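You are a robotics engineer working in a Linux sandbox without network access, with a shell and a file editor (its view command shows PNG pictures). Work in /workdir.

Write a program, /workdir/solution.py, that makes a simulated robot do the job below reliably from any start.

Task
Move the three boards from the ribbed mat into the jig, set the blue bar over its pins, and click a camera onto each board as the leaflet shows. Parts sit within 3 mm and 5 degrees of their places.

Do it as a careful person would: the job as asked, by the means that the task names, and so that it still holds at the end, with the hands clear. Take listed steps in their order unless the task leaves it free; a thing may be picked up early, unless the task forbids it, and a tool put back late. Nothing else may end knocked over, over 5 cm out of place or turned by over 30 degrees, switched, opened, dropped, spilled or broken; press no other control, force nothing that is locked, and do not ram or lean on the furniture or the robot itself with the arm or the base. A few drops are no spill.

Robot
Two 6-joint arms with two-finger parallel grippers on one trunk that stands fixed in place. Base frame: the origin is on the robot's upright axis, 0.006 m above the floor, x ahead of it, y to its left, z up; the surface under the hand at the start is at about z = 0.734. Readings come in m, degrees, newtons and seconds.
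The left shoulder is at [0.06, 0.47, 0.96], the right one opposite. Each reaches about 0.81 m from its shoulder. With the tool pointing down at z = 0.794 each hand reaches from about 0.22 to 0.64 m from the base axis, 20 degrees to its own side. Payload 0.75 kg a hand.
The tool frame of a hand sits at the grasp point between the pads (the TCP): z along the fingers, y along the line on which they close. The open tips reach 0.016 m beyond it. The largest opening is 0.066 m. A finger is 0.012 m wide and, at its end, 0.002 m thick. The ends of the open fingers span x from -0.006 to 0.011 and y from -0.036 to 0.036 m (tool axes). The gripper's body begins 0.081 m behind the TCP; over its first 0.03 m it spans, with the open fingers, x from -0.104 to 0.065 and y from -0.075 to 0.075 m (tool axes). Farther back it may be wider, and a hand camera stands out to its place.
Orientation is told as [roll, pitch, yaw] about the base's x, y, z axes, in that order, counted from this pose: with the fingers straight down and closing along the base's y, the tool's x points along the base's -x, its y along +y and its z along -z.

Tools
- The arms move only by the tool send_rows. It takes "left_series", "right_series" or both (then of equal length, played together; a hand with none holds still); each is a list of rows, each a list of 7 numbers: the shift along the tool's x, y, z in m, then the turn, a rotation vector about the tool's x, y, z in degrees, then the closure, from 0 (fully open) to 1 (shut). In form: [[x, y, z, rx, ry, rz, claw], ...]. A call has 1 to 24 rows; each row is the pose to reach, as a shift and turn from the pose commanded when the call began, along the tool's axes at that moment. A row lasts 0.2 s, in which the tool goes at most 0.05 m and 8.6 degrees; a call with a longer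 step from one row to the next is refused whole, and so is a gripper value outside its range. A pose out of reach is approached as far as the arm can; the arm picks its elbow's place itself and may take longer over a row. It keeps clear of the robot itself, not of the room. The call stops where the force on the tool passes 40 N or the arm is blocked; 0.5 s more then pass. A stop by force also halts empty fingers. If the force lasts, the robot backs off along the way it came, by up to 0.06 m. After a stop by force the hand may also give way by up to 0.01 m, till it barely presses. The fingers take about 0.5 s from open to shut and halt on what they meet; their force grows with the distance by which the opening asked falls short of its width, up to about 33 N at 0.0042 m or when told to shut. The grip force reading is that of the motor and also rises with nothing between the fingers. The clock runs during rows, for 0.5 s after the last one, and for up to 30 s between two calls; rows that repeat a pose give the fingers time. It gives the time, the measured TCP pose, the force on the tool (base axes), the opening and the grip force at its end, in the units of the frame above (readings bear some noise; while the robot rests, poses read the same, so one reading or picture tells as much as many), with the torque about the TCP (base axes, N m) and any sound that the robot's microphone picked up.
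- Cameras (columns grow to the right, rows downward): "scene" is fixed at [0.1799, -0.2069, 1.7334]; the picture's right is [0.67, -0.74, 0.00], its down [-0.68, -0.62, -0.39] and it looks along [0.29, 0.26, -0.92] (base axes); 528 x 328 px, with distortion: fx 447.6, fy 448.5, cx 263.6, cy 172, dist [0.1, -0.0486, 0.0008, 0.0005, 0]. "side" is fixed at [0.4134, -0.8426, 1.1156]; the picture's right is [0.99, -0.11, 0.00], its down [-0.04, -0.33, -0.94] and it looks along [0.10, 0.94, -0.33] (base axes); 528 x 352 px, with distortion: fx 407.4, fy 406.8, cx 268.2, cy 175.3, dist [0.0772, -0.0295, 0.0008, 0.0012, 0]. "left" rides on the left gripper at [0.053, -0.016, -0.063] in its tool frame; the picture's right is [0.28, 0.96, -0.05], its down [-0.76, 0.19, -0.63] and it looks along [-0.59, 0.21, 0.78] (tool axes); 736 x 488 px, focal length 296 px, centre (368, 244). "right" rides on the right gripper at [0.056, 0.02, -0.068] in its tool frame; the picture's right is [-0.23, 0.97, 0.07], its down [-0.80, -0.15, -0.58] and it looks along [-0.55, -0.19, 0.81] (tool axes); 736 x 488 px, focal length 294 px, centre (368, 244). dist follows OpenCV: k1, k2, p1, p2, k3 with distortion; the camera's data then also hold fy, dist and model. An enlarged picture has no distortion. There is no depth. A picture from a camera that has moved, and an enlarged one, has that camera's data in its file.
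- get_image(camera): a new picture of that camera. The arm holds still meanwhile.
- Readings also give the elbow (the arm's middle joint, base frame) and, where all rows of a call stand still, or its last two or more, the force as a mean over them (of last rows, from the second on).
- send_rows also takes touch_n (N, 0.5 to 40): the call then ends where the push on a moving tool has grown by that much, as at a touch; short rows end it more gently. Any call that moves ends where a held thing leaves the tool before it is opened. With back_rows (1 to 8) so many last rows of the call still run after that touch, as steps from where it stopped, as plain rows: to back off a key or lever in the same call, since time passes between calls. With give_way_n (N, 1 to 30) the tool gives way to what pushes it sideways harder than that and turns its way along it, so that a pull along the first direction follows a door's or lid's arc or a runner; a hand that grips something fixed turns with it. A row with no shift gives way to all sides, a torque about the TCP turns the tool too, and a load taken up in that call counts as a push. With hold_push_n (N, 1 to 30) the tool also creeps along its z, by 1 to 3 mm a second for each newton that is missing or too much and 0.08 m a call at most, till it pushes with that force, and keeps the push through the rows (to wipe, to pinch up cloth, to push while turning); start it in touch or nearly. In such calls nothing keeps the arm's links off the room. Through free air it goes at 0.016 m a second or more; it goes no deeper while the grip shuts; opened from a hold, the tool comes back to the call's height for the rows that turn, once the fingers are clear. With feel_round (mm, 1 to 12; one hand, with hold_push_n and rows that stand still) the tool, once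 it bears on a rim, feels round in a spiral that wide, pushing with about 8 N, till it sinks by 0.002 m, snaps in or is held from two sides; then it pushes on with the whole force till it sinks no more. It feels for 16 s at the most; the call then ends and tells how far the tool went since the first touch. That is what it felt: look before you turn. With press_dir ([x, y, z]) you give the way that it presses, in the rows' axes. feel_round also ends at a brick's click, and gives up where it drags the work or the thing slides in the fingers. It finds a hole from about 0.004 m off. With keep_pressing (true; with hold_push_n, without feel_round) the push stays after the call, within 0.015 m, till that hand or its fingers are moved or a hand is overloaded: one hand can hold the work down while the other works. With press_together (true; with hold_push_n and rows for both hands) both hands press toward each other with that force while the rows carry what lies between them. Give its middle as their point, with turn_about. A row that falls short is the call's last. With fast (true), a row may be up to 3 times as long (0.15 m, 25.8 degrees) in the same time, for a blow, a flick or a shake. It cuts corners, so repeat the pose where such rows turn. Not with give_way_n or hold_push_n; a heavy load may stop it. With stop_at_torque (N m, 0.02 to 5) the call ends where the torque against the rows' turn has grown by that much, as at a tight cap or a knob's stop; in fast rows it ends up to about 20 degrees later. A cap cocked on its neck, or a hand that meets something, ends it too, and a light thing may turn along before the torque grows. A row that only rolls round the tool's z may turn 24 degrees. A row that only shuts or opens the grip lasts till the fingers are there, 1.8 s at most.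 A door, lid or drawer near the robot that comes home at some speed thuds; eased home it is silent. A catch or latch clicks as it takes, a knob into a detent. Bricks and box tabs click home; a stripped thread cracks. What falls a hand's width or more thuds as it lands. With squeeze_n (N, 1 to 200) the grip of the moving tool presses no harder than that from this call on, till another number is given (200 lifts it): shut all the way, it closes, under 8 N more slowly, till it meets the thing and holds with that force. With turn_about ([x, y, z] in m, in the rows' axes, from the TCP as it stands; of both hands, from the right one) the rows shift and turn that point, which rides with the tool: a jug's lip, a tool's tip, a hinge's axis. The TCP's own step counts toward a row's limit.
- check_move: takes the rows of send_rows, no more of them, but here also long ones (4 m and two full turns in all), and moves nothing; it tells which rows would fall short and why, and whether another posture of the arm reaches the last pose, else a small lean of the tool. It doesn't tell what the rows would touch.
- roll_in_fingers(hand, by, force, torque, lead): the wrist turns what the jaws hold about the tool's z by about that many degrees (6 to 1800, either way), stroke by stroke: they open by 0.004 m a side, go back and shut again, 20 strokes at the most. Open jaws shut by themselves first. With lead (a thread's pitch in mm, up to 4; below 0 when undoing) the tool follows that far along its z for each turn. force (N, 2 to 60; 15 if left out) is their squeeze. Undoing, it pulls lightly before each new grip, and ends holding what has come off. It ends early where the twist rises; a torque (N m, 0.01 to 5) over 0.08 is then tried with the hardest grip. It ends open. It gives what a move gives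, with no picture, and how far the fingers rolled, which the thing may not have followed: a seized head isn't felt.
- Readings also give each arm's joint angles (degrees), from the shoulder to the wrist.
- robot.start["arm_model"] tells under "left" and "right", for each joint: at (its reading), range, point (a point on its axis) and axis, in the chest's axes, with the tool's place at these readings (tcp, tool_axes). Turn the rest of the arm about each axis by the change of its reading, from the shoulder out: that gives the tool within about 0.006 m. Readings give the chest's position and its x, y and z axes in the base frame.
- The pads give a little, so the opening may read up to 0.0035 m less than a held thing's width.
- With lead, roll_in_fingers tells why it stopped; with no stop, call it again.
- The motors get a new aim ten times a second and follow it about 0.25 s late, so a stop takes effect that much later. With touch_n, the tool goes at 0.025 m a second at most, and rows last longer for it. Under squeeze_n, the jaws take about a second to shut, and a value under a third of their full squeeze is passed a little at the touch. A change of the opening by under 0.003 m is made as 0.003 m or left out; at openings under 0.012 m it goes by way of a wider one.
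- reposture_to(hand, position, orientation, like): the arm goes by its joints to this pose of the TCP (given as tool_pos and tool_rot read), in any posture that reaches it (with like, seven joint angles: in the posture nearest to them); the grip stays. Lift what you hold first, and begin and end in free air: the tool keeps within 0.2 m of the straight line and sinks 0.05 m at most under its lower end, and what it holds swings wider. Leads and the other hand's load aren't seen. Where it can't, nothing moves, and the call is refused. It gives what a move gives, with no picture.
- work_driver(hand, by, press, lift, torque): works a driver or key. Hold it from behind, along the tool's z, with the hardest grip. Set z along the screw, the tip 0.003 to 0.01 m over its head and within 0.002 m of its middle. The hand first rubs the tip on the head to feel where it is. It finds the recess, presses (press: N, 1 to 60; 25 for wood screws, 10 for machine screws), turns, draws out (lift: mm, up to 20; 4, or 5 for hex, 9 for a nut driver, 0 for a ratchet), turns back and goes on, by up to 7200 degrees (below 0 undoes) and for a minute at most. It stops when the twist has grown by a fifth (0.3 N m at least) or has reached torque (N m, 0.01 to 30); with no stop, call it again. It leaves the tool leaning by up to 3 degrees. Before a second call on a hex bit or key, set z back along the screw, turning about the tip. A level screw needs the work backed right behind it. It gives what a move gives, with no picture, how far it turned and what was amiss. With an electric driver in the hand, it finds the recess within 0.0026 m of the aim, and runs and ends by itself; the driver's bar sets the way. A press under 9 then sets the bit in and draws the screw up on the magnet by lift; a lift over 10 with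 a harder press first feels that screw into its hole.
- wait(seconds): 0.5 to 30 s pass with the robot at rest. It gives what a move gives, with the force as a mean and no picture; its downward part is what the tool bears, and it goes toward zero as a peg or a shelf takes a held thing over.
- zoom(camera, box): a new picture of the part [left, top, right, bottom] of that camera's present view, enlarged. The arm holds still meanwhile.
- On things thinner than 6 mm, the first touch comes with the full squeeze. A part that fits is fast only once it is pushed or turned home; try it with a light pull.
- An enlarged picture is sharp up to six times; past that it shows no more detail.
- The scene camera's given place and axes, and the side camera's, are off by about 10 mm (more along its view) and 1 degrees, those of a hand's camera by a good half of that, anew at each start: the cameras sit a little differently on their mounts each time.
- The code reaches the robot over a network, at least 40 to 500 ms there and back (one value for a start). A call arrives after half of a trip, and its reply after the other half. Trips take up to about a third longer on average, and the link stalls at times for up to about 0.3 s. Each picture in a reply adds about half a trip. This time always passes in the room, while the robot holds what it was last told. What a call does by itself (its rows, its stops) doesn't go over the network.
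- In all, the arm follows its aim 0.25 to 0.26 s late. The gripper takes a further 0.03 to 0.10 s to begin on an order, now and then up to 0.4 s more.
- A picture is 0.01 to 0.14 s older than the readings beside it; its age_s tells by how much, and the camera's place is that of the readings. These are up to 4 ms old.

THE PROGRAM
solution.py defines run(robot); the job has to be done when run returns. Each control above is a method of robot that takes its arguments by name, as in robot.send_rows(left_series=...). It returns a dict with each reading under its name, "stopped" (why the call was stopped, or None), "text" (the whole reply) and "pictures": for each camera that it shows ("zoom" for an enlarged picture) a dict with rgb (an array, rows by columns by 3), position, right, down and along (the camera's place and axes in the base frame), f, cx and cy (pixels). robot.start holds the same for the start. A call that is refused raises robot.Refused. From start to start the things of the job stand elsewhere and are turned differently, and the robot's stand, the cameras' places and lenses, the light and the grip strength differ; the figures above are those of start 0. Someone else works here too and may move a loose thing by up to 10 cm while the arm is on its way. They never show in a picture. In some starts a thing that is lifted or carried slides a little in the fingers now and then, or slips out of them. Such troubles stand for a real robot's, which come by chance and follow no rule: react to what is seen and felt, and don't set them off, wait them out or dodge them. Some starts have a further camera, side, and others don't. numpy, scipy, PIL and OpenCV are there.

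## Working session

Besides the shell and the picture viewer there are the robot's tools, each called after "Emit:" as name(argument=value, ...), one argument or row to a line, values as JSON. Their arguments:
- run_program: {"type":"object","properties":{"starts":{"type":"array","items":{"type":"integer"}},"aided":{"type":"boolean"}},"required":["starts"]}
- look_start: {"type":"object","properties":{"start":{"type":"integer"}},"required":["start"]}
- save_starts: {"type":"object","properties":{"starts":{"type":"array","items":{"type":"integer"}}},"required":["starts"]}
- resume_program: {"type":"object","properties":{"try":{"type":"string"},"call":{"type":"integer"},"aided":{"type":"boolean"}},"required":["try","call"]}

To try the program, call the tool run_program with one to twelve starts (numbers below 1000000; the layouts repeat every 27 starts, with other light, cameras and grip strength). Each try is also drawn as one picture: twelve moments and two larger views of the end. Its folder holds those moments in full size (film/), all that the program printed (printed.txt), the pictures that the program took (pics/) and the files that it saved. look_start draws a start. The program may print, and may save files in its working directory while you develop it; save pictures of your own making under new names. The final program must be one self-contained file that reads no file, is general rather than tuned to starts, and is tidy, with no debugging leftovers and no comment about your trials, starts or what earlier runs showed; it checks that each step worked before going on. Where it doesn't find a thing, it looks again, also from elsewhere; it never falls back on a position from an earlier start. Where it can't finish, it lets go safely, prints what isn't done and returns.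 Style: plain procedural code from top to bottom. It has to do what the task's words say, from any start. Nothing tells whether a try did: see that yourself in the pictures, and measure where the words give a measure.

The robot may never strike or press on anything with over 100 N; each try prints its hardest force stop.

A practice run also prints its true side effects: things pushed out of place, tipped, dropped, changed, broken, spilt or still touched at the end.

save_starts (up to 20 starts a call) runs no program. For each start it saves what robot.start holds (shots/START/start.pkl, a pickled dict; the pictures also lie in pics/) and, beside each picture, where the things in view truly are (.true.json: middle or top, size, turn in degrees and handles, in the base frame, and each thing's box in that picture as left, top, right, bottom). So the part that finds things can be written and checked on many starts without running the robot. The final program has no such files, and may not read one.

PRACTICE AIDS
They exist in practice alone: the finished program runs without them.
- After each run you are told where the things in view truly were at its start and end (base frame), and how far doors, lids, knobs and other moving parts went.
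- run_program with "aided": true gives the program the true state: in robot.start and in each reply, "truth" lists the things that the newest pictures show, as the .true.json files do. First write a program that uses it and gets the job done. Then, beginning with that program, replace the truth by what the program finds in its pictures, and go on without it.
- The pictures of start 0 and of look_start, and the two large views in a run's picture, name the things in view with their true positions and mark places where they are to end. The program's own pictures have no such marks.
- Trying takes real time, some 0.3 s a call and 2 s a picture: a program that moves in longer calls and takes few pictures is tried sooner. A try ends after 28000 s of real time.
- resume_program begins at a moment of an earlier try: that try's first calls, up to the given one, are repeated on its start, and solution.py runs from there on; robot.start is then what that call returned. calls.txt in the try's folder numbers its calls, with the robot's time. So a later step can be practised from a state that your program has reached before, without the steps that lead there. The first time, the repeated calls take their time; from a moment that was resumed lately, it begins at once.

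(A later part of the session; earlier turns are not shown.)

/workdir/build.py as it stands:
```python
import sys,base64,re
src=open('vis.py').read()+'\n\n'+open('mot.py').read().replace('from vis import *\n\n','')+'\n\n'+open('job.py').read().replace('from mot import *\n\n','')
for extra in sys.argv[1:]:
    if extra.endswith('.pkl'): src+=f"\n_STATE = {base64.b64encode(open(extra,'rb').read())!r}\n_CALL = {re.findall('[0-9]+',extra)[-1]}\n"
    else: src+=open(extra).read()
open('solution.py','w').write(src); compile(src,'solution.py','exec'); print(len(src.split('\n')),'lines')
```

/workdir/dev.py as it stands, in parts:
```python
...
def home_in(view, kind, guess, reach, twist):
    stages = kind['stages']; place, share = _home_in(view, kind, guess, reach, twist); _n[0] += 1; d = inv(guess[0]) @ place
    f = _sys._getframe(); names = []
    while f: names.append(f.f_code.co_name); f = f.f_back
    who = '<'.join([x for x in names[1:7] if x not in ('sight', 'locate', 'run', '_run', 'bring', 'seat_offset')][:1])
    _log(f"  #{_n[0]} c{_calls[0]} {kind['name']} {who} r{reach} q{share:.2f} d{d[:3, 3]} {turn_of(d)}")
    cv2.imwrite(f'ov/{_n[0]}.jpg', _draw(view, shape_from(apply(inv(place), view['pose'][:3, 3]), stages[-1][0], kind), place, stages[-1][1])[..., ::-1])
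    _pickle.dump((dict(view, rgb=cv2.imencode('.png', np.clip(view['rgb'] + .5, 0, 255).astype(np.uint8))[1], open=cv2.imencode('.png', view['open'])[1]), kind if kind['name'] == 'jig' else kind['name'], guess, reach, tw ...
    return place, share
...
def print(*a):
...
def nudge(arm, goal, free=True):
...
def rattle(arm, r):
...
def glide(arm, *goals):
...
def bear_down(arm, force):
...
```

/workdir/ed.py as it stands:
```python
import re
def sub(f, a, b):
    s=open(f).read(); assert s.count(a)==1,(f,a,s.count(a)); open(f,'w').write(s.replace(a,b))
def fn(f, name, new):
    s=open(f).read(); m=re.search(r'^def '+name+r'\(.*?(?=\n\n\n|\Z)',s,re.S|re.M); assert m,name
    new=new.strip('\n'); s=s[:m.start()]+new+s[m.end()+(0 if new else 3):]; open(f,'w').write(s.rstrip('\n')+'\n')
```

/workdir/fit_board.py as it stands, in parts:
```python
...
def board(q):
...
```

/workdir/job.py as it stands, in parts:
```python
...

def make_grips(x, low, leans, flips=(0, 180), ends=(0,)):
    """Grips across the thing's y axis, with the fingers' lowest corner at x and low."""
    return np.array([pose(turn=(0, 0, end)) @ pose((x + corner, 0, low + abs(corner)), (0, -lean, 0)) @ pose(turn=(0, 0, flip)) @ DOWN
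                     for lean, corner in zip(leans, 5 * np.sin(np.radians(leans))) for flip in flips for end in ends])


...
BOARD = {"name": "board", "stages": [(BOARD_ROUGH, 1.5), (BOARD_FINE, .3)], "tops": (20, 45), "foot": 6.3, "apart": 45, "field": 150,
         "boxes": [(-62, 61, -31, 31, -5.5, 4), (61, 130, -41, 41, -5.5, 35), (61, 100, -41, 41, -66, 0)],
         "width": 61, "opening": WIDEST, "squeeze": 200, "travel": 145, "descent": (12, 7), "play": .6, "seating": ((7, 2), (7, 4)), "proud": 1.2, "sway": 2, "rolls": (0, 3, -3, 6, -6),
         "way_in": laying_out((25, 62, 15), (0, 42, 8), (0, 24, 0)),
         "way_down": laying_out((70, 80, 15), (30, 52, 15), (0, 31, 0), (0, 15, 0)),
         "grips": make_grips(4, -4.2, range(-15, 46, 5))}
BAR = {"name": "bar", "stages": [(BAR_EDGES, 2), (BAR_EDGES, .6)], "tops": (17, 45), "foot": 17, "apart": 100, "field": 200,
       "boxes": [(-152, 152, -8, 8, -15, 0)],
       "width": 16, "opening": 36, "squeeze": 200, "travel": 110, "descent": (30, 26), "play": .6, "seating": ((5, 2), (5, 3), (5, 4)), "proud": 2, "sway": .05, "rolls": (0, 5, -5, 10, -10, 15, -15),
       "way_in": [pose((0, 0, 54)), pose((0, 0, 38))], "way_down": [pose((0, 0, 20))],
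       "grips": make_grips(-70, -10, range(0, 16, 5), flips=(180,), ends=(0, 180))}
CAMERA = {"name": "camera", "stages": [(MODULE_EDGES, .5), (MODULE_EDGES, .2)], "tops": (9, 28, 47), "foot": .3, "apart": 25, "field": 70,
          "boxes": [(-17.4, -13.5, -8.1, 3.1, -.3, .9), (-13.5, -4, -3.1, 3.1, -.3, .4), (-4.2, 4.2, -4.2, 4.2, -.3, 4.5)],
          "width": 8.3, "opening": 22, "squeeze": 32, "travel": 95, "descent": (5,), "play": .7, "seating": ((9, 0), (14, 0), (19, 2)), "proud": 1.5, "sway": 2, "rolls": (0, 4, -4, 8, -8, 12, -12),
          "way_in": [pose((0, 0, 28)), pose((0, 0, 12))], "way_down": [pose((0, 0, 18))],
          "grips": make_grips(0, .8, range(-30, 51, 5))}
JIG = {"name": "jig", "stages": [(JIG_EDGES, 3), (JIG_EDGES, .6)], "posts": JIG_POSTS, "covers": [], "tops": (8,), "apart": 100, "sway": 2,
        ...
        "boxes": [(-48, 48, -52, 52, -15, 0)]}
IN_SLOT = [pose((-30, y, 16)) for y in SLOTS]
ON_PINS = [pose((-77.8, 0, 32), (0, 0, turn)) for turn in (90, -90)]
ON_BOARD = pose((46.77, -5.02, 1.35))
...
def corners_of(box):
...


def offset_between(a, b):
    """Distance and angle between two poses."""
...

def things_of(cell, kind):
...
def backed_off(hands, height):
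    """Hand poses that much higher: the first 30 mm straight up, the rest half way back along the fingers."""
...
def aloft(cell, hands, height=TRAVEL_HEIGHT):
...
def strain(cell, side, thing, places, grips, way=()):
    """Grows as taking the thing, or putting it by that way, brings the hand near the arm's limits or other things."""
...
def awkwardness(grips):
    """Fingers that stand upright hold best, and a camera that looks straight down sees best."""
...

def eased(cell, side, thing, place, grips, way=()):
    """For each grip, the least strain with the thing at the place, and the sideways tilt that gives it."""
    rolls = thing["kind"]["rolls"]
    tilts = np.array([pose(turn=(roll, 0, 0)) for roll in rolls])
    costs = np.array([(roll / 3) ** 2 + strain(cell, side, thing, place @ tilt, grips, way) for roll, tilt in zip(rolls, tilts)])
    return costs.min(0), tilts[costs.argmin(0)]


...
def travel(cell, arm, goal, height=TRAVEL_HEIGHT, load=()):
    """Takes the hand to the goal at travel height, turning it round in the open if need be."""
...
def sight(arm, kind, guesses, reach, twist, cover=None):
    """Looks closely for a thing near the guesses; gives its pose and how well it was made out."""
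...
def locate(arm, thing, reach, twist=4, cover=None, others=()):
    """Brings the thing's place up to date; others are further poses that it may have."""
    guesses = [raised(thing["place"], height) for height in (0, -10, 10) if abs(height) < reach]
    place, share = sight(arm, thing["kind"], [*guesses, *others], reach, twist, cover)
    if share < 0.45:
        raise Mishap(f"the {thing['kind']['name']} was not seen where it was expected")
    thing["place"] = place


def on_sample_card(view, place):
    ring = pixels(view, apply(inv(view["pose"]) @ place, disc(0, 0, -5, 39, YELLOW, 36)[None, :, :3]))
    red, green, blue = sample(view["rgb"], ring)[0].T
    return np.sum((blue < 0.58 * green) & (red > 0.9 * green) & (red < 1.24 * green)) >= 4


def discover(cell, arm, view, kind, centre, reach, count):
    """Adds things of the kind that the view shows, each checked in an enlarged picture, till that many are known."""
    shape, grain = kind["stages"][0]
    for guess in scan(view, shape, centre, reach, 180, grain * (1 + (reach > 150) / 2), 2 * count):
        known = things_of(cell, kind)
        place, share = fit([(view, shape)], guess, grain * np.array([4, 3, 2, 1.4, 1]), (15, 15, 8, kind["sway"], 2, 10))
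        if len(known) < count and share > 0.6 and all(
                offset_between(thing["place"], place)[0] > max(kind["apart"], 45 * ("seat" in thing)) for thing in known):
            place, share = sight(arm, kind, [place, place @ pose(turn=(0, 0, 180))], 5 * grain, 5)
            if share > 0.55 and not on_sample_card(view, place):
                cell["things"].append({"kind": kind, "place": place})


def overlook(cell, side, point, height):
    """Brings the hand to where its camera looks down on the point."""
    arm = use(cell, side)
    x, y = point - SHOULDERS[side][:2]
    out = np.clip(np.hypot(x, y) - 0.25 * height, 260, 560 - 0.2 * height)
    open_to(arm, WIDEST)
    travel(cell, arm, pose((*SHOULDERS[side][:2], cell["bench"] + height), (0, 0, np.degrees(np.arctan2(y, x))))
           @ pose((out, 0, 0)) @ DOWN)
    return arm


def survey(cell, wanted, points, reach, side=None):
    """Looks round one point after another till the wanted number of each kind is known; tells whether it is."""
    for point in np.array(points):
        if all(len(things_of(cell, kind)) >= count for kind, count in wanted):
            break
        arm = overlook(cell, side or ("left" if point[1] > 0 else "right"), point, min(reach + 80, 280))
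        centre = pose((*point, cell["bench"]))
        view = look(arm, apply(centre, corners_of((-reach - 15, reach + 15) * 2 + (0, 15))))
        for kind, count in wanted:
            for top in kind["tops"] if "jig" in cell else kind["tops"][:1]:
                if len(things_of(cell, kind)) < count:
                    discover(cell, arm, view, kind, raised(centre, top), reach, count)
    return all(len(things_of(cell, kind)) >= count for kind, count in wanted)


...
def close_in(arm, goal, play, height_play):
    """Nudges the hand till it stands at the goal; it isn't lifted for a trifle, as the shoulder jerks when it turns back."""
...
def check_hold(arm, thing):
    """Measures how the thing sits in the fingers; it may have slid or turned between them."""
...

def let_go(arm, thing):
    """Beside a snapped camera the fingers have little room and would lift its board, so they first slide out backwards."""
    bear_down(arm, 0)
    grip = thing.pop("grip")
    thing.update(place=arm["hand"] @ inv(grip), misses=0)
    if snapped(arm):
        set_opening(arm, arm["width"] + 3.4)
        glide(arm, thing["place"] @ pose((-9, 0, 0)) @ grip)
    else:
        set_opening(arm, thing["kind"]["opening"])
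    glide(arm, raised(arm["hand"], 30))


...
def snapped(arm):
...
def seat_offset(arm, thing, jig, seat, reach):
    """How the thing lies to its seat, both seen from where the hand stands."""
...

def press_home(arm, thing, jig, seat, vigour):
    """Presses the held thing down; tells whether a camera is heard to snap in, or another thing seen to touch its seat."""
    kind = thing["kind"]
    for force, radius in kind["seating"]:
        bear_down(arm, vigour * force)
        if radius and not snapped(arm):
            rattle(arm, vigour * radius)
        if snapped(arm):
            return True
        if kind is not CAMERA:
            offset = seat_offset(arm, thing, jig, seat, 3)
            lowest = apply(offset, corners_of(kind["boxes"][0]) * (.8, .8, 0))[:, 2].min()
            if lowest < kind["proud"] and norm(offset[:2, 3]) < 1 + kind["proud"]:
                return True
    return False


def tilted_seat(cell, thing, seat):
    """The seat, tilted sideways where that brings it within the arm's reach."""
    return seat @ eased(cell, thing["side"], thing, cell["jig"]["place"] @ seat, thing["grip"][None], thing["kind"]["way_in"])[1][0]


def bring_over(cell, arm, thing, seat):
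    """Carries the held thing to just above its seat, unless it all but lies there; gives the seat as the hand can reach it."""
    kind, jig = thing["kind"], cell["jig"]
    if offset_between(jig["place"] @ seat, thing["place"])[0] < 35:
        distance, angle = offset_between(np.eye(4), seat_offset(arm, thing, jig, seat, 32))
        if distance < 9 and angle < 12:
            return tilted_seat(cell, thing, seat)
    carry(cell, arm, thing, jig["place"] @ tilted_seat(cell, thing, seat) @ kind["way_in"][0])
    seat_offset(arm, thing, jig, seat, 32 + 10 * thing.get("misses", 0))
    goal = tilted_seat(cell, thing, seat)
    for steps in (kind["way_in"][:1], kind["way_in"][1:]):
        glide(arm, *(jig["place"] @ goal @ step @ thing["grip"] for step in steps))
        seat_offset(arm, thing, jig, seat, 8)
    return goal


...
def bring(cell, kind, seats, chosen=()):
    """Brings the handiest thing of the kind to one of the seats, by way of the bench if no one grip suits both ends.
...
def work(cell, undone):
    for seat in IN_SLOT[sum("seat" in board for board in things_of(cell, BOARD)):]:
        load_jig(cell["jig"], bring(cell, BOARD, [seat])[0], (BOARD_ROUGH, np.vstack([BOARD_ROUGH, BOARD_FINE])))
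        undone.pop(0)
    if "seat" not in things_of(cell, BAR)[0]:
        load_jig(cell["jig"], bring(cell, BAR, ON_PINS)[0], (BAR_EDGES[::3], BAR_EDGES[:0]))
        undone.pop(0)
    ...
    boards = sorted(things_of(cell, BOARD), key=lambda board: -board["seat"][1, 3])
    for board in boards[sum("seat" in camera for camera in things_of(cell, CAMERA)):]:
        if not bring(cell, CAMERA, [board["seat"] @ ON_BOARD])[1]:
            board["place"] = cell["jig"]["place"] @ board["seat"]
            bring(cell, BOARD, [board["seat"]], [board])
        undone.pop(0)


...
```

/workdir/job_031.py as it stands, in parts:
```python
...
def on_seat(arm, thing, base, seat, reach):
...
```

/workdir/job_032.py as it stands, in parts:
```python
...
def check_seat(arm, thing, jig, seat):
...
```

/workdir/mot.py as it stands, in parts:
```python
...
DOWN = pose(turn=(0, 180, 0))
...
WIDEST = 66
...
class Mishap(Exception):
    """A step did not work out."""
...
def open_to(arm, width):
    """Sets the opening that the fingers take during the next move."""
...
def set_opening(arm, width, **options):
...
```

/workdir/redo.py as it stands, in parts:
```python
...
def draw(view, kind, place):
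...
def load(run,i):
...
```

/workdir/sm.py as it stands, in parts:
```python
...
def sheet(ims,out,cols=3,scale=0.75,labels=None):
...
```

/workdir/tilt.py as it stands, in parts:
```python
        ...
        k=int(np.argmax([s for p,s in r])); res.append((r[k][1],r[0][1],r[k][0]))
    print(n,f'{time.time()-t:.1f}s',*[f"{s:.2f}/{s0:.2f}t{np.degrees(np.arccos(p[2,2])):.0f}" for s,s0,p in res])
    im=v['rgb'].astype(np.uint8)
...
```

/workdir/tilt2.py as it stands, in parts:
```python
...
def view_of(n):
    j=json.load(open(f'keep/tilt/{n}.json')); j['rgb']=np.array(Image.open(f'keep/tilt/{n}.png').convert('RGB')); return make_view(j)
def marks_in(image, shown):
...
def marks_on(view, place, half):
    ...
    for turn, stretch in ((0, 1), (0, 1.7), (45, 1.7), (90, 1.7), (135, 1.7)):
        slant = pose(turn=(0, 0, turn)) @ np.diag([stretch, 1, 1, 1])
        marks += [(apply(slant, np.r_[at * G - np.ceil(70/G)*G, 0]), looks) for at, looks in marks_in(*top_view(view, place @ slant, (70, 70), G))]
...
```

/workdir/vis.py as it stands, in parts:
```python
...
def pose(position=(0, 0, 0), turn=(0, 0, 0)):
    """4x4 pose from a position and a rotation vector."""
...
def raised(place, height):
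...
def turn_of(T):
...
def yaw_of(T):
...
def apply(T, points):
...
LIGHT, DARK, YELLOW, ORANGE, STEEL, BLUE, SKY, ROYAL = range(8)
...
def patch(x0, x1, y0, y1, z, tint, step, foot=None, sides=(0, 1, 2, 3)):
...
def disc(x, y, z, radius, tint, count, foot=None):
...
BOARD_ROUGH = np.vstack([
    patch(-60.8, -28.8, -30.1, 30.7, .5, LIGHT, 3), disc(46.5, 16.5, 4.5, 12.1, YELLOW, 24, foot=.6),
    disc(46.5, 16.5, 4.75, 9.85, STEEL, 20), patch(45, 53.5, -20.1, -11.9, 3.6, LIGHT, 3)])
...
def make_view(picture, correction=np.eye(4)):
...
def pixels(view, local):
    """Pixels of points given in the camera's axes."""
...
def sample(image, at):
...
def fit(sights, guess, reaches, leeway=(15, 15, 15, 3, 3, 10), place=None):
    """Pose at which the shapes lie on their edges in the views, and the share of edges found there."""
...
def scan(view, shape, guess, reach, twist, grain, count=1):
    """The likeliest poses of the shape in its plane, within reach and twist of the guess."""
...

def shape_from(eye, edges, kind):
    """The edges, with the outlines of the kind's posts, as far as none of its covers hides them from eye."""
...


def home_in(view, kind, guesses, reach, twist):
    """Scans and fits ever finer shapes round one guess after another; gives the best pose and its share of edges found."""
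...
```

```bash
cd /workdir && sed -i 's/np.diag(\[stretch, 1, 1, 1\])/np.diag([stretch, -1, 1, 1])/' tilt2.py; python tilt2.py "(1,2)" "1.6,.5,150";python tilt2.py "(1,2)" "1.2,.6,150"
```

```text
3 1 1541 201:8 q0.34 t82 | 203:7 q0.16 t151 | 205:10 q0.22 t114 | 220:11 q0.12 t98 | 224:7 q0.30 t127 | 239:8 q0.24 t155 | 252:9 q0.29 t129
3 2 1468 201:9 q0.28 t105 | 203:8 q0.22 t137 | 205:11 q0.38 t135 | 220:11 q0.19 t149 | 224:9 q0.42 t96 | 239:8 q0.10 t104 | 252:19 q0.00 t84
8 1 1094 064:9 q0.23 t98 | 264:11 q0.18 t82 | 280:11 q0.05 t70 | 265:16 q0.00 t64 | 281:11 q0.13 t71 | 300:30 q0.15 t81
8 2 769 064:34 q0.83 t15 | 264:32 q0.05 t43 | 280:25 q0.78 t28 | 265:14 q0.20 t89 | 281:11 q0.22 t90 | 300:60 q0.91 t19
3 1 1751 201:15 q0.27 t75 | 203:8 q0.15 t71 | 205:11 q0.29 t73 | 220:13 q0.13 t121 | 224:11 q0.08 t112 | 239:7 q0.55 t74 | 252:9 q0.41 t134
3 2 1785 201:11 q0.18 t105 | 203:9 q0.18 t105 | 205:15 q0.34 t110 | 220:12 q0.32 t135 | 224:13 q0.12 t59 | 239:- | 252:14 q0.07 t104
8 1 1232 064:11 q0.47 t112 | 264:11 q0.19 t143 | 280:51 q0.85 t19 | 265:8 q0.25 t106 | 281:99 q0.87 t19 | 300:12 q0.12 t65
8 2 846 064:15 q0.00 t65 | 264:66 q0.92 t18 | 280:57 q0.84 t19 | 265:10 q0.14 t89 | 281:14 q0.15 t93 | 300:65 q0.91 t17
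```

```bash
cd /workdir && cat > tilt3.py <<'E'
from redo import *
import json,time,glob
from PIL import Image
def view_of(n):
    j=json.load(open(f'keep/tilt/{n}.json')); j['rgb']=np.array(Image.open(f'keep/tilt/{n}.png').convert('RGB')); return make_view(j)
def yellow(rgb):
    red, green, blue = np.moveaxis(rgb, -1, 0)
    return (blue < 0.58 * green) & (red > 0.9 * green) & (red < 1.24 * green)
COIN=np.array([46.5,16.5,3])
def tumbled_boards(view):
    turns = Rotation.from_euler("xyz", list(product(range(-50, 51, 10), range(-48, 25, 6), range(0, 360, 3))), degrees=True)
    rims = [(patch(-60.8 - out, -28.8 + out, -30 - out, 30 + out, 0, LIGHT, 8)[:, :3] - COIN) @ turns.inv().as_matrix() for out in (-3, 3)]
    rings = cv2.dilate(np.uint8(yellow(view["rgb"])), np.ones((5, 5)))
    for ring in cv2.findContours(rings, cv2.RETR_EXTERNAL, cv2.CHAIN_APPROX_NONE)[0]:
        middle, radius = cv2.minEnclosingCircle(ring)
        guesses=[]
        for blur in (1.5,2.5,3.5,4.5):
            coin = apply(view["pose"], np.r_[middle - view["centre"], view["f"]] * 12.2 / (radius - blur))
            if 720 < coin[2] < 880:
                inside, outside = (sample(view["rgb"].min(2), pixels(view, apply(inv(view["pose"]), coin + rim))) for rim in rims)
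                guesses += [pose(coin, turns[i].as_rotvec(degrees=True)) @ pose(-COIN) for i in np.argsort((outside - inside).clip(-60).sum(1))[:4]]
        if guesses: yield guesses
ims=[];lab=[]
for n in '3_201 3_203 3_205 3_220 3_224 3_239 3_243 3_252 8_064 8_264 8_280 8_300'.split():
    v=view_of(n); o=[]; im=v['rgb'].astype(np.uint8); t=time.time()
    for gs in tumbled_boards(v):
        p,s=max((fit([(v,BOARD_ROUGH)],g,1.5*np.array([4,3,2,1.4,1]),(15,15,8,2,2,10)) for g in gs),key=lambda r:r[1])
        o.append(f'q{s:.2f} {p[:3,3].round()} {Rotation.from_matrix(p[:3,:3]).as_euler("xyz",degrees=True).round()}')
    print(n,f'{time.time()-t:.1f}',*sorted(o)[::-1][:3],sep=' | ')
E
python tilt3.py | sed 's/  */ /g;s/\. / /g;s/\.\]/]/g'
```

```text
Traceback (most recent call last):
  File "/workdir/tilt3.py", line 26, in <module>
    for gs in tumbled_boards(v):
              ~~~~~~~~~~~~~~^^^
  File "/workdir/tilt3.py", line 21, in tumbled_boards
    guesses += [pose(coin, turns[i].as_rotvec(degrees=True)) @ pose(-COIN) for i in np.argsort((outside - inside).clip(-60).sum(1))[:4]]
                                                                                                ~~~~~~~~^~~~~~~~
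ValueError: operands could not be broadcast together with shapes (17160,24) (17160,18) 
```

```bash
cd /workdir && python - <<'E'
from ed import *
sub('tilt3.py',"(patch(-60.8 - out, -28.8 + out, -30 - out, 30 + out, 0, LIGHT, 8)[:, :3] - COIN)","(patch(-1, 1, -1, 1, 0, LIGHT, .3)[:, :3] * (16 + out, 30 + out, 1) - (44.8, 0, 0) - COIN)")
E
python tilt3.py | sed 's/  */ /g;s/\. / /g;s/\.\]/]/g'
```

```text
3_201 | 0.3 | q0.91 [378 67 788] [ 52 -10 -162]
3_203 | 0.3 | q0.40 [352 63 770] [ 41 -48 -151]
3_205 | 0.4 | q0.88 [371 71 790] [ 51 -11 -164] | q0.24 [552 61 731] [-10 -18 149]
3_220 | 0.8 | q0.62 [622 31 780] [ 0 -30 -174] | q0.48 [612 86 792] [ 40 -16 135] | q0.46 [1015 318 715] [-41 -37 123]
3_224 | 0.6 | q0.89 [551 -17 772] [ 0 -0 2] | q0.49 [636 112 793] [ 11 23 -175] | q0.30 [689 255 868] [-40 -4 101]
3_239 | 0.4 | q0.73 [567 61 777] [-0 -1 -3] | q0.52 [548 -14 803] [10 11 -9]
3_243 | 0.4 | q0.38 [767 426 843] [ -50 24 -120] | q0.37 [716 282 833] [-11 25 -2] | q0.32 [ 766 1152 837] [-44 -53 166]
3_252 | 0.8 | q0.37 [621 -22 707] [-39 -26 -96] | q0.33 [543 40 787] [-21 -23 -31] | q0.32 [546 117 822] [-42 -41 26]
8_064 | 0.3 | q0.70 [364 79 772] [-17 6 2]
8_264 | 0.6 | q0.46 [374 64 776] [-41 -41 33] | q0.31 [798 315 857] [-20 -13 8]
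8_280 | 0.9 | q0.84 [519 -94 770] [-1 2 5] | q0.76 [346 78 780] [-11 12 -2] | q0.66 [ 510 -167 792] [-0 6 -0]
8_300 | 0.4 | q0.64 [361 62 773] [-39 -22 17] | q0.14 [968 513 831] [ -39 21 -167]
```

```bash
cd /workdir && cp job.py job_035.py && python - <<'E'
from ed import *
J='job.py'
sub(J,'''def make_grips(x, low, leans, flips=(0, 180), ends=(0,)):
    """Grips across the thing's y axis, with the fingers' lowest corner at x and low."""
    return np.array([pose(turn=(0, 0, end)) @ pose((x + corner, 0, low + abs(corner)), (0, -lean, 0)) @ pose(turn=(0, 0, flip)) @ DOWN
                     for lean, corner in zip(leans, 5 * np.sin(np.radians(leans))) for flip in flips for end in ends])
''','''def make_grips(point, leans, flips=(0, 180), headings=(0,)):
    """Grips across the thing's y axis, with the fingers' lowest corner at the point; all is then turned by each heading."""
    return np.array([pose(turn=(0, 0, heading)) @ pose(np.add(point, (corner, 0, abs(corner))), (0, -lean, 0)) @ pose(turn=(0, 0, flip)) @ DOWN
                     for lean, corner in zip(leans, 5 * np.sin(np.radians(leans))) for flip in flips for heading in headings])


def make_tilts(rolls, pitches=(0,)):
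    return np.array([pose(turn=(roll, pitch, 0)) for roll in rolls for pitch in pitches])
''')
sub(J,'"proud": 1.2, "sway": 2, "rolls": (0, 3, -3, 6, -6)','"proud": 1.2, "slack": 2, "sway": 2, "tilts": make_tilts(range(-6, 7, 3))')
sub(J,'make_grips(4, -4.2, range','make_grips((4, .45, -4.2), range')
sub(J,'"proud": 2, "sway": .05, "rolls": (0, 5, -5, 10, -10, 15, -15)','"proud": 2, "slack": 2.5, "sway": .05, "tilts": make_tilts(range(-15, 16, 5))')
sub(J,'make_grips(-70, -10, range(0, 16, 5), flips=(180,), ends=(0, 180))','make_grips((-70, 0, -10), range(0, 16, 5), flips=(180,), headings=(0, 180))')
sub(J,'"opening": 22, "squeeze": 32, "travel": 95, "descent": (5,), "play": .7, "seating": ((9, 0), (14, 0), (19, 2)), "proud": 1.5, "sway": 2, "rolls": (0, 4, -4, 8, -8, 12, -12)',
 '"opening": 17, "squeeze": 32, "travel": 95, "descent": (7,), "play": .8, "seating": ((2, 0),), "proud": 2.4, "slack": 1.2, "sway": 2, "tilts": make_tilts(range(-16, 17, 4), range(-10, 11, 5))')
sub(J,'[pose((0, 0, 28)), pose((0, 0, 12))]','[pose((0, 0, 28)), pose((0, 0, 14))]')
sub(J,'make_grips(0, .8, range(-30, 51, 5))}','make_grips((0, 0, .8), range(-30, 46, 5))}')
sub(J,'IN_SLOT = [','ON_LENS = make_grips((0, 0, 4.4), range(20, 51, 5), flips=(180,), headings=range(-60, 61, 15))\nIN_SLOT = [')
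fn(J,'eased','''def eased(cell, side, thing, place, grips, way=()):
    """For each grip, the least strain with the thing at the place, and the slight tilt that gives it."""
    tilts = thing["kind"]["tilts"]
    costs = np.array([(norm(turn_of(tilt)) / 3) ** 2 + strain(cell, side, thing, place @ tilt, grips, way) for tilt in tilts])
    return costs.min(0), tilts[costs.argmin(0)]
''')
fn(J,'on_sample_card','''def on_sample_card(view, place):
    ring = pixels(view, apply(inv(view["pose"]) @ place, disc(0, 0, -5, 39, YELLOW, 36)[None, :, :3]))
    return yellow(sample(view["rgb"], ring)).sum() >= 4
''')
fn(J,'discover','''def discover(cell, arm, view, kind, guesses, count):
    """Adds the things of the kind that lie at the guesses, each checked in an enlarged picture, till that many are known."""
    shape, grain = kind["stages"][0]
    for guess in guesses:
        known = things_of(cell, kind)
        place, share = fit([(view, shape)], guess, grain * np.array([4, 3, 2, 1.4, 1]), (15, 15, 8, kind["sway"], 2, 10))
        if len(known) < count and share > 0.6 and all(
                offset_between(thing["place"], place)[0] > max(kind["apart"], 45 * ("seat" in thing)) for thing in known):
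            place, share = sight(arm, kind, [place, place @ pose(turn=(0, 0, 180))], 5 * grain, 5)
            if share > 0.55 and not on_sample_card(view, place) and all(offset_between(thing["place"], place)[0] > 15 for thing in known):
                cell["things"].append({"kind": kind, "place": place})
''')
sub(J,'''                    discover(cell, arm, view, kind, raised(centre, top), reach, count)
''','''                    shape, grain = kind["stages"][0]
                    discover(cell, arm, view, kind, scan(view, shape, raised(centre, top), reach, 180, grain * (1 + (reach > 150) / 2), 2 * count), count)
            if kind is BOARD and "jig" in cell:
                discover(cell, arm, view, kind, tumbled_boards(view, cell["bench"]), count)
''')
sub(J,'''    """Brings the hand to where its camera looks down on the point."""''','''    """Brings the hand to where its camera looks down on the point between the fingers."""''')
sub(J,'@ pose((out, 0, 0)) @ DOWN)','@ pose((out, arm["mount"][1, 3] * height / 120, 0)) @ DOWN)')
fn(J,'grasp','''def approach(cell, arm, thing, grip):
    """Brings the open hand to just above its grip on the thing, looking at the thing anew at each stop."""
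    open_to(arm, WIDEST)
    travel(cell, arm, aloft(cell, thing["place"] @ raised(grip, 40)))
    locate(arm, thing, 32, 10)
    glide(arm, thing["place"] @ backed_off(grip, 40))
    locate(arm, thing, 8)
    open_to(arm, thing["kind"]["opening"])
    glide(arm, thing["place"] @ raised(grip, 16))
    locate(arm, thing, 4)
    close_in(arm, thing["place"] @ raised(grip, 9), 1.5, 3)
    locate(arm, thing, 2, 2)


def grasp(cell, arm, thing, grip):
    tilt = eased(cell, arm["side"], thing, thing["place"], grip[None])[1][0]
    approach(cell, arm, thing, tilt @ grip)
    before = thing["place"]
    close_in(arm, before @ tilt @ grip, 1.5, 1)
    locate(arm, thing, 3)
    if (inv(before) @ thing["place"])[2, 2] < 0.998:
        raise Mishap(f"a finger has tipped the {thing['kind']['name']}")
    set_opening(arm, 0, squeeze_n=thing["kind"]["squeeze"])
    thing.update(grip=inv(thing["place"] @ tilt) @ arm["hand"], side=arm["side"])
    check_hold(arm, thing)
''')
sub(J,'travel(cell, arm, aloft(cell, thing["place"] @ raised(grip, 40)))','travel(cell, arm, aloft(cell, thing["place"] @ backed_off(grip, 70)))')
fn(J,'press_home','''def on_seat(cell, arm, thing, seat):
    """Tells whether the thing is seen to lie on its seat by itself."""
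    thing["place"] = cell["jig"]["place"] @ seat
    set_opening(arm, WIDEST)
    try:
        offset = seat_offset(arm, thing, cell["jig"], seat, 16)
    except Mishap:
        return False
    return norm(offset[:2, 3]) < 2.5 and offset[2, 3] < thing["kind"]["proud"] + 0.8 and norm(turn_of(offset)) < 4


def press_home(arm, thing, jig, seat, vigour):
    """Presses the held thing down; tells whether it is seen to touch its seat."""
    kind = thing["kind"]
    for force, radius in kind["seating"]:
        bear_down(arm, vigour * force)
        if radius:
            rattle(arm, vigour * radius)
        offset = seat_offset(arm, thing, jig, seat, 3)
        lowest = apply(offset, corners_of(kind["boxes"][0]) * (.8, .8, 0))[:, 2].min()
        if snapped(arm) or lowest < kind["proud"] and norm([*offset[:2, 3], yaw_of(offset) / 2.5]) < vigour * kind["slack"]:
            return True
    return False


def click(arm, forces):
    """Presses harder and harder till a camera's plug is heard to snap in."""
    for force in forces:
        if not snapped(arm):
            bear_down(arm, force)


def tamp(cell, arm, camera):
    """Presses a camera that lies on its socket home with the shut fingers, from where the arm can press best."""
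    grip = ON_LENS[np.argmin(awkwardness(ON_LENS) + strain(cell, arm["side"], camera, camera["place"], ON_LENS))]
    approach(cell, arm, camera, grip)
    set_opening(arm, 0)
    close_in(arm, camera["place"] @ raised(grip, 5), 1, 2.5)
    nudge(arm, camera["place"] @ raised(grip, -1), free=False)
    click(arm, (5, 10, 15, 20, 26, 32))
    bear_down(arm, 0)
    glide(arm, raised(arm["hand"], 30))
    if not snapped(arm):
        raise Mishap("the camera did not snap in")
''')
sub(J,'"""The seat, tilted sideways where','"""The seat, tilted where')
sub(J,'if distance < 9 and angle < 12:','if distance < 9 and angle < 20:')
sub(J,'''    let_go(arm, thing)
    thing["place"] = jig["place"] @ seat
    set_opening(arm, WIDEST)
    distance, angle = offset_between(np.eye(4), seat_offset(arm, thing, jig, seat, 6))
    if distance > 1 + kind["proud"] or angle > 4:
        raise Mishap(f"the {kind['name']} is not on its seat")
''','''    if kind is CAMERA and offset_between(seat, goal)[1] < 6:
        click(arm, (8, 13, 18))
    let_go(arm, thing)
    if kind is CAMERA and not snapped(arm):
        check_seat(cell, arm, thing, seat)
        tamp(cell, arm, thing)
    check_seat(cell, arm, thing, seat)
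''')
sub(J,'''def press_home(''','''def check_seat(cell, arm, thing, seat):
    if not on_seat(cell, arm, thing, seat):
        raise Mishap(f"the {thing['kind']['name']} is not seen on its seat")


def press_home(''')
sub(J,'''        if not bring(cell, CAMERA, [board["seat"] @ ON_BOARD])[1]:
            board["place"] = cell["jig"]["place"] @ board["seat"]
            bring(cell, BOARD, [board["seat"]], [board])
        undone.pop(0)
''','''        camera, seen = bring(cell, CAMERA, [board["seat"] @ ON_BOARD])
        last = camera
        if not seen and not on_seat(cell, cell["arms"][camera["side"]], board, board["seat"]):
            last = bring(cell, BOARD, [board["seat"]], [board])[0]
        if seen or on_seat(cell, cell["arms"][last["side"]], camera, camera["seat"]):
            undone.remove(f"camera {number}")
''')
sub(J,'''    for board in boards[sum("seat" in camera for camera in things_of(cell, CAMERA)):]:''','''    for number, board in list(enumerate(boards, 1))[sum("seat" in camera for camera in things_of(cell, CAMERA)):]:''')
sub('vis.py','''def shape_from(''','''def yellow(rgb):
    red, green, blue = np.moveaxis(rgb, -1, 0)
    return (blue < 0.58 * green) & (red > 0.9 * green) & (red < 1.24 * green)


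def tumbled_boards(view, bench):
    """Poses for boards that lie askew: any yellow ring may hold a coin cell, with the white keypad in some direction from it."""
    turns = Rotation.from_euler("xyz", list(product(range(-50, 51, 10), range(-48, 25, 6), range(0, 360, 3))), degrees=True)
    square, coin = patch(-1, 1, -1, 1, 0, LIGHT, .3)[:, :3], np.array([46.5, 16.5, 3])
    rims = [(square * (16 + out, 30 + out, 1) - (44.8, 0, 0) - coin) @ turns.inv().as_matrix() for out in (-3, 3)]
    rings, places = cv2.dilate(np.uint8(yellow(view["rgb"])), np.ones((5, 5))), []
    for ring in cv2.findContours(rings, cv2.RETR_EXTERNAL, cv2.CHAIN_APPROX_NONE)[0]:
        (middle, radius), fits = cv2.minEnclosingCircle(ring), []
        for blur in (1.5, 2.5, 3.5, 4.5):
            centre = apply(view["pose"], np.r_[middle - view["centre"], view["f"]] * 12.2 / max(radius - blur, 1))
            if -20 < centre[2] - bench < 140:
                inside, outside = (sample(view["rgb"].min(2), pixels(view, apply(inv(view["pose"]), centre + rim))) for rim in rims)
                for turn in turns[np.argsort((outside - inside).clip(-60).sum(1))[:4]].as_rotvec(degrees=True):
                    fits.append(fit([(view, BOARD_ROUGH)], pose(centre, turn) @ pose(-coin), (6, 4.5, 3, 2, 1.5)))
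        places += [place for place, _ in sorted(fits, key=lambda result: result[1])[-2:]]
    return places


def shape_from(''')
sub('dev.py',"'bring', 'seat_offset')]","'bring', 'seat_offset', 'check_seat')]")
E
python - <<'E'
from redo import *
import re
for run in ('035_start12','035_start6','035_start13','035_start15','035_start24','037_start12'):
    o=[]
    for l in open(f'keep/{run}/log.txt'):
        m=re.match(r'  #(\d+) c\d+ jig \S+ r\d+ q(\S+)',l)
        if m and float(m[2])<.56 and len(o)<7:
            v,kind,guess,reach,twist,place,share=load(run,int(m[1]))
            kind['covers']=[(s,BAR['boxes'][0] if b[0]==-152 else b) for s,b in kind['covers']]
            p,q=home_in(v,kind,guess,reach,twist); o.append(f'{m[1]}:{share:.2f}>{q:.2f}')
    print(run,*o)
E
```

```text
035_start12 127:0.54>0.57 129:0.54>0.57 140:0.47>0.49 142:0.51>0.54 144:0.52>0.55 146:0.55>0.61
035_start6 151:0.54>0.55 153:0.52>0.56 155:0.52>0.57 157:0.51>0.57
035_start13
035_start15 126:0.52>0.52 128:0.53>0.54 136:0.54>0.54 142:0.55>0.56 148:0.54>0.54 150:0.53>0.53 160:0.53>0.53
035_start24 70:0.55>0.55 72:0.48>0.49 108:0.53>0.62 110:0.53>0.60 112:0.36>0.50 114:0.52>0.58 116:0.49>0.58
037_start12 14:0.55>0.60 19:0.54>0.63 36:0.54>0.56 38:0.55>0.59 43:0.55>0.62 48:0.50>0.55 55:0.45>0.47
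```

```bash
cd /workdir && python - <<'E'
from redo import *
ims=[]
for run,i in (('037_start12',55),('035_start24',72),('035_start24',112),('037_start12',48)):
    v,kind,guess,reach,twist,place,share=load(run,i)
    kind['covers']=[(s,BAR['boxes'][0] if b[0]==-152 else b) for s,b in kind['covers']]
    p,q=home_in(v,kind,guess,reach,twist); ims.append(draw(v,kind,p))
    p2,q2=home_in(v,kind,[p],3,2); print(q,q2,(inv(p)@p2)[:3,3],turn_of(inv(p)@p2))
sheet(ims,'v/a.png',2,1,range(4))
E
```

```text
0.46534653465346537 0.466864490603363 [ 0. -0. -0.] [ 0.  0. -0.]
0.4855072463768116 0.47920433996383366 [-0.  0. -0.] [-0.  0.  0.]
0.49754901960784315 0.5364077669902912 [ 0.2  0.1 -1. ] [0.6 0.3 0.1]
0.5469964664310955 0.5469964664310955 [-0.  0.  0.] [ 0. -0.  0.]
```

View /workdir/v/a.png

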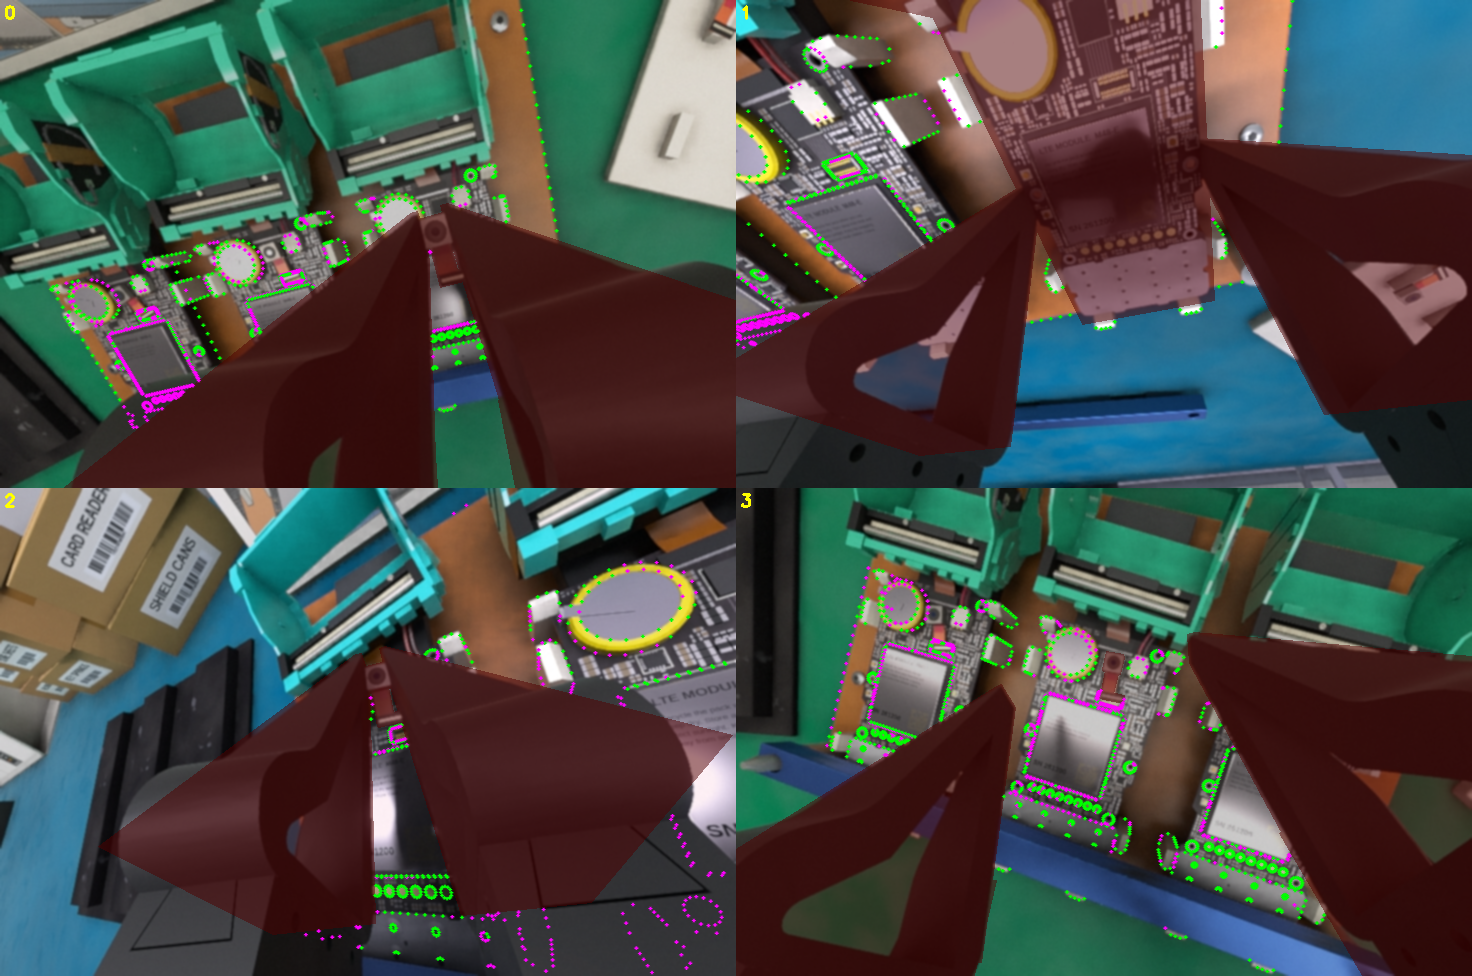

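```bash
cd /workdir && python - <<'E'
from redo import *
rng=np.random.default_rng(0)
for run,i in (('037_start12',55),('035_start24',72),('035_start24',112),('037_start12',48),('035_start12',140),('035_start15',126),('035_start8',49),('035_start8',55)):
    v,kind,guess,reach,twist,place,share=load(run,i)
    kind['covers']=[(s,BAR['boxes'][0] if b[0]==-152 else b) for s,b in kind['covers']]
    p,q=home_in(v,kind,guess,reach,twist); r=[]
    for k in range(14):
        a=rng.uniform(0,6.3); d=rng.uniform(5,15)
        p2,q2=home_in(v,kind,[p@pose((d*np.cos(a),d*np.sin(a),rng.normal()*3))],2,2)
        e=norm((p2-p)[:3,3])
        if e>1.5: r.append((round(q2,2),round(e)))
    print(run,i,round(q,2),[(float(a),b) for a,b in sorted(r)[::-1][:4]])
E
```

```text
037_start12 55 0.47 [(0.26, 5), (0.22, 7), (0.22, 4), (0.21, 9)]
035_start24 72 0.49 [(0.2, 8), (0.2, 5), (0.19, 17), (0.18, 9)]
035_start24 112 0.5 [(0.36, 2), (0.33, 4), (0.32, 5), (0.31, 6)]
037_start12 48 0.55 [(0.5, 2), (0.27, 10), (0.21, 14), (0.21, 8)]
035_start12 140 0.49 [(0.28, 3), (0.24, 9), (0.23, 7), (0.22, 10)]
035_start15 126 0.52 [(0.28, 10), (0.26, 3), (0.24, 4), (0.23, 6)]
035_start8 49 0.74 [(0.58, 3), (0.57, 2), (0.46, 6), (0.44, 5)]
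035_start8 55 0.73 [(0.34, 4), (0.33, 3), (0.31, 9), (0.29, 5)]
```

```bash
cd /workdir && sed -i 's/if share < 0.45:/if share < 0.4:/' job.py && time python dry.py "(15,24,13)" && python build.py dev.py
```

```text
15 L15f=2 L35f=10 L15f(290,150)>R30f=6 |L15f=1| R15f(410,-50)>L30f=2 R15f(330,-150)>L45f=23 R10f(310,-300)>R40f=7
24 L10f(290,0)>R45f=11 L-15n(290,50)>R20f=3 L15f(290,50)>R15f=2 |R-15n=1| R45f=20 R30f=2 R20f=1
13 L15f=2 L35f=11 L10f(330,75)>R20f=3 |R-15n=1| R-15n(370,-50)>L30f=2 R15f(370,25)>L45f=29 R30f=3
1235 lines
real	1m17.913s
user	1m12.757s
sys	0m4.063s
```

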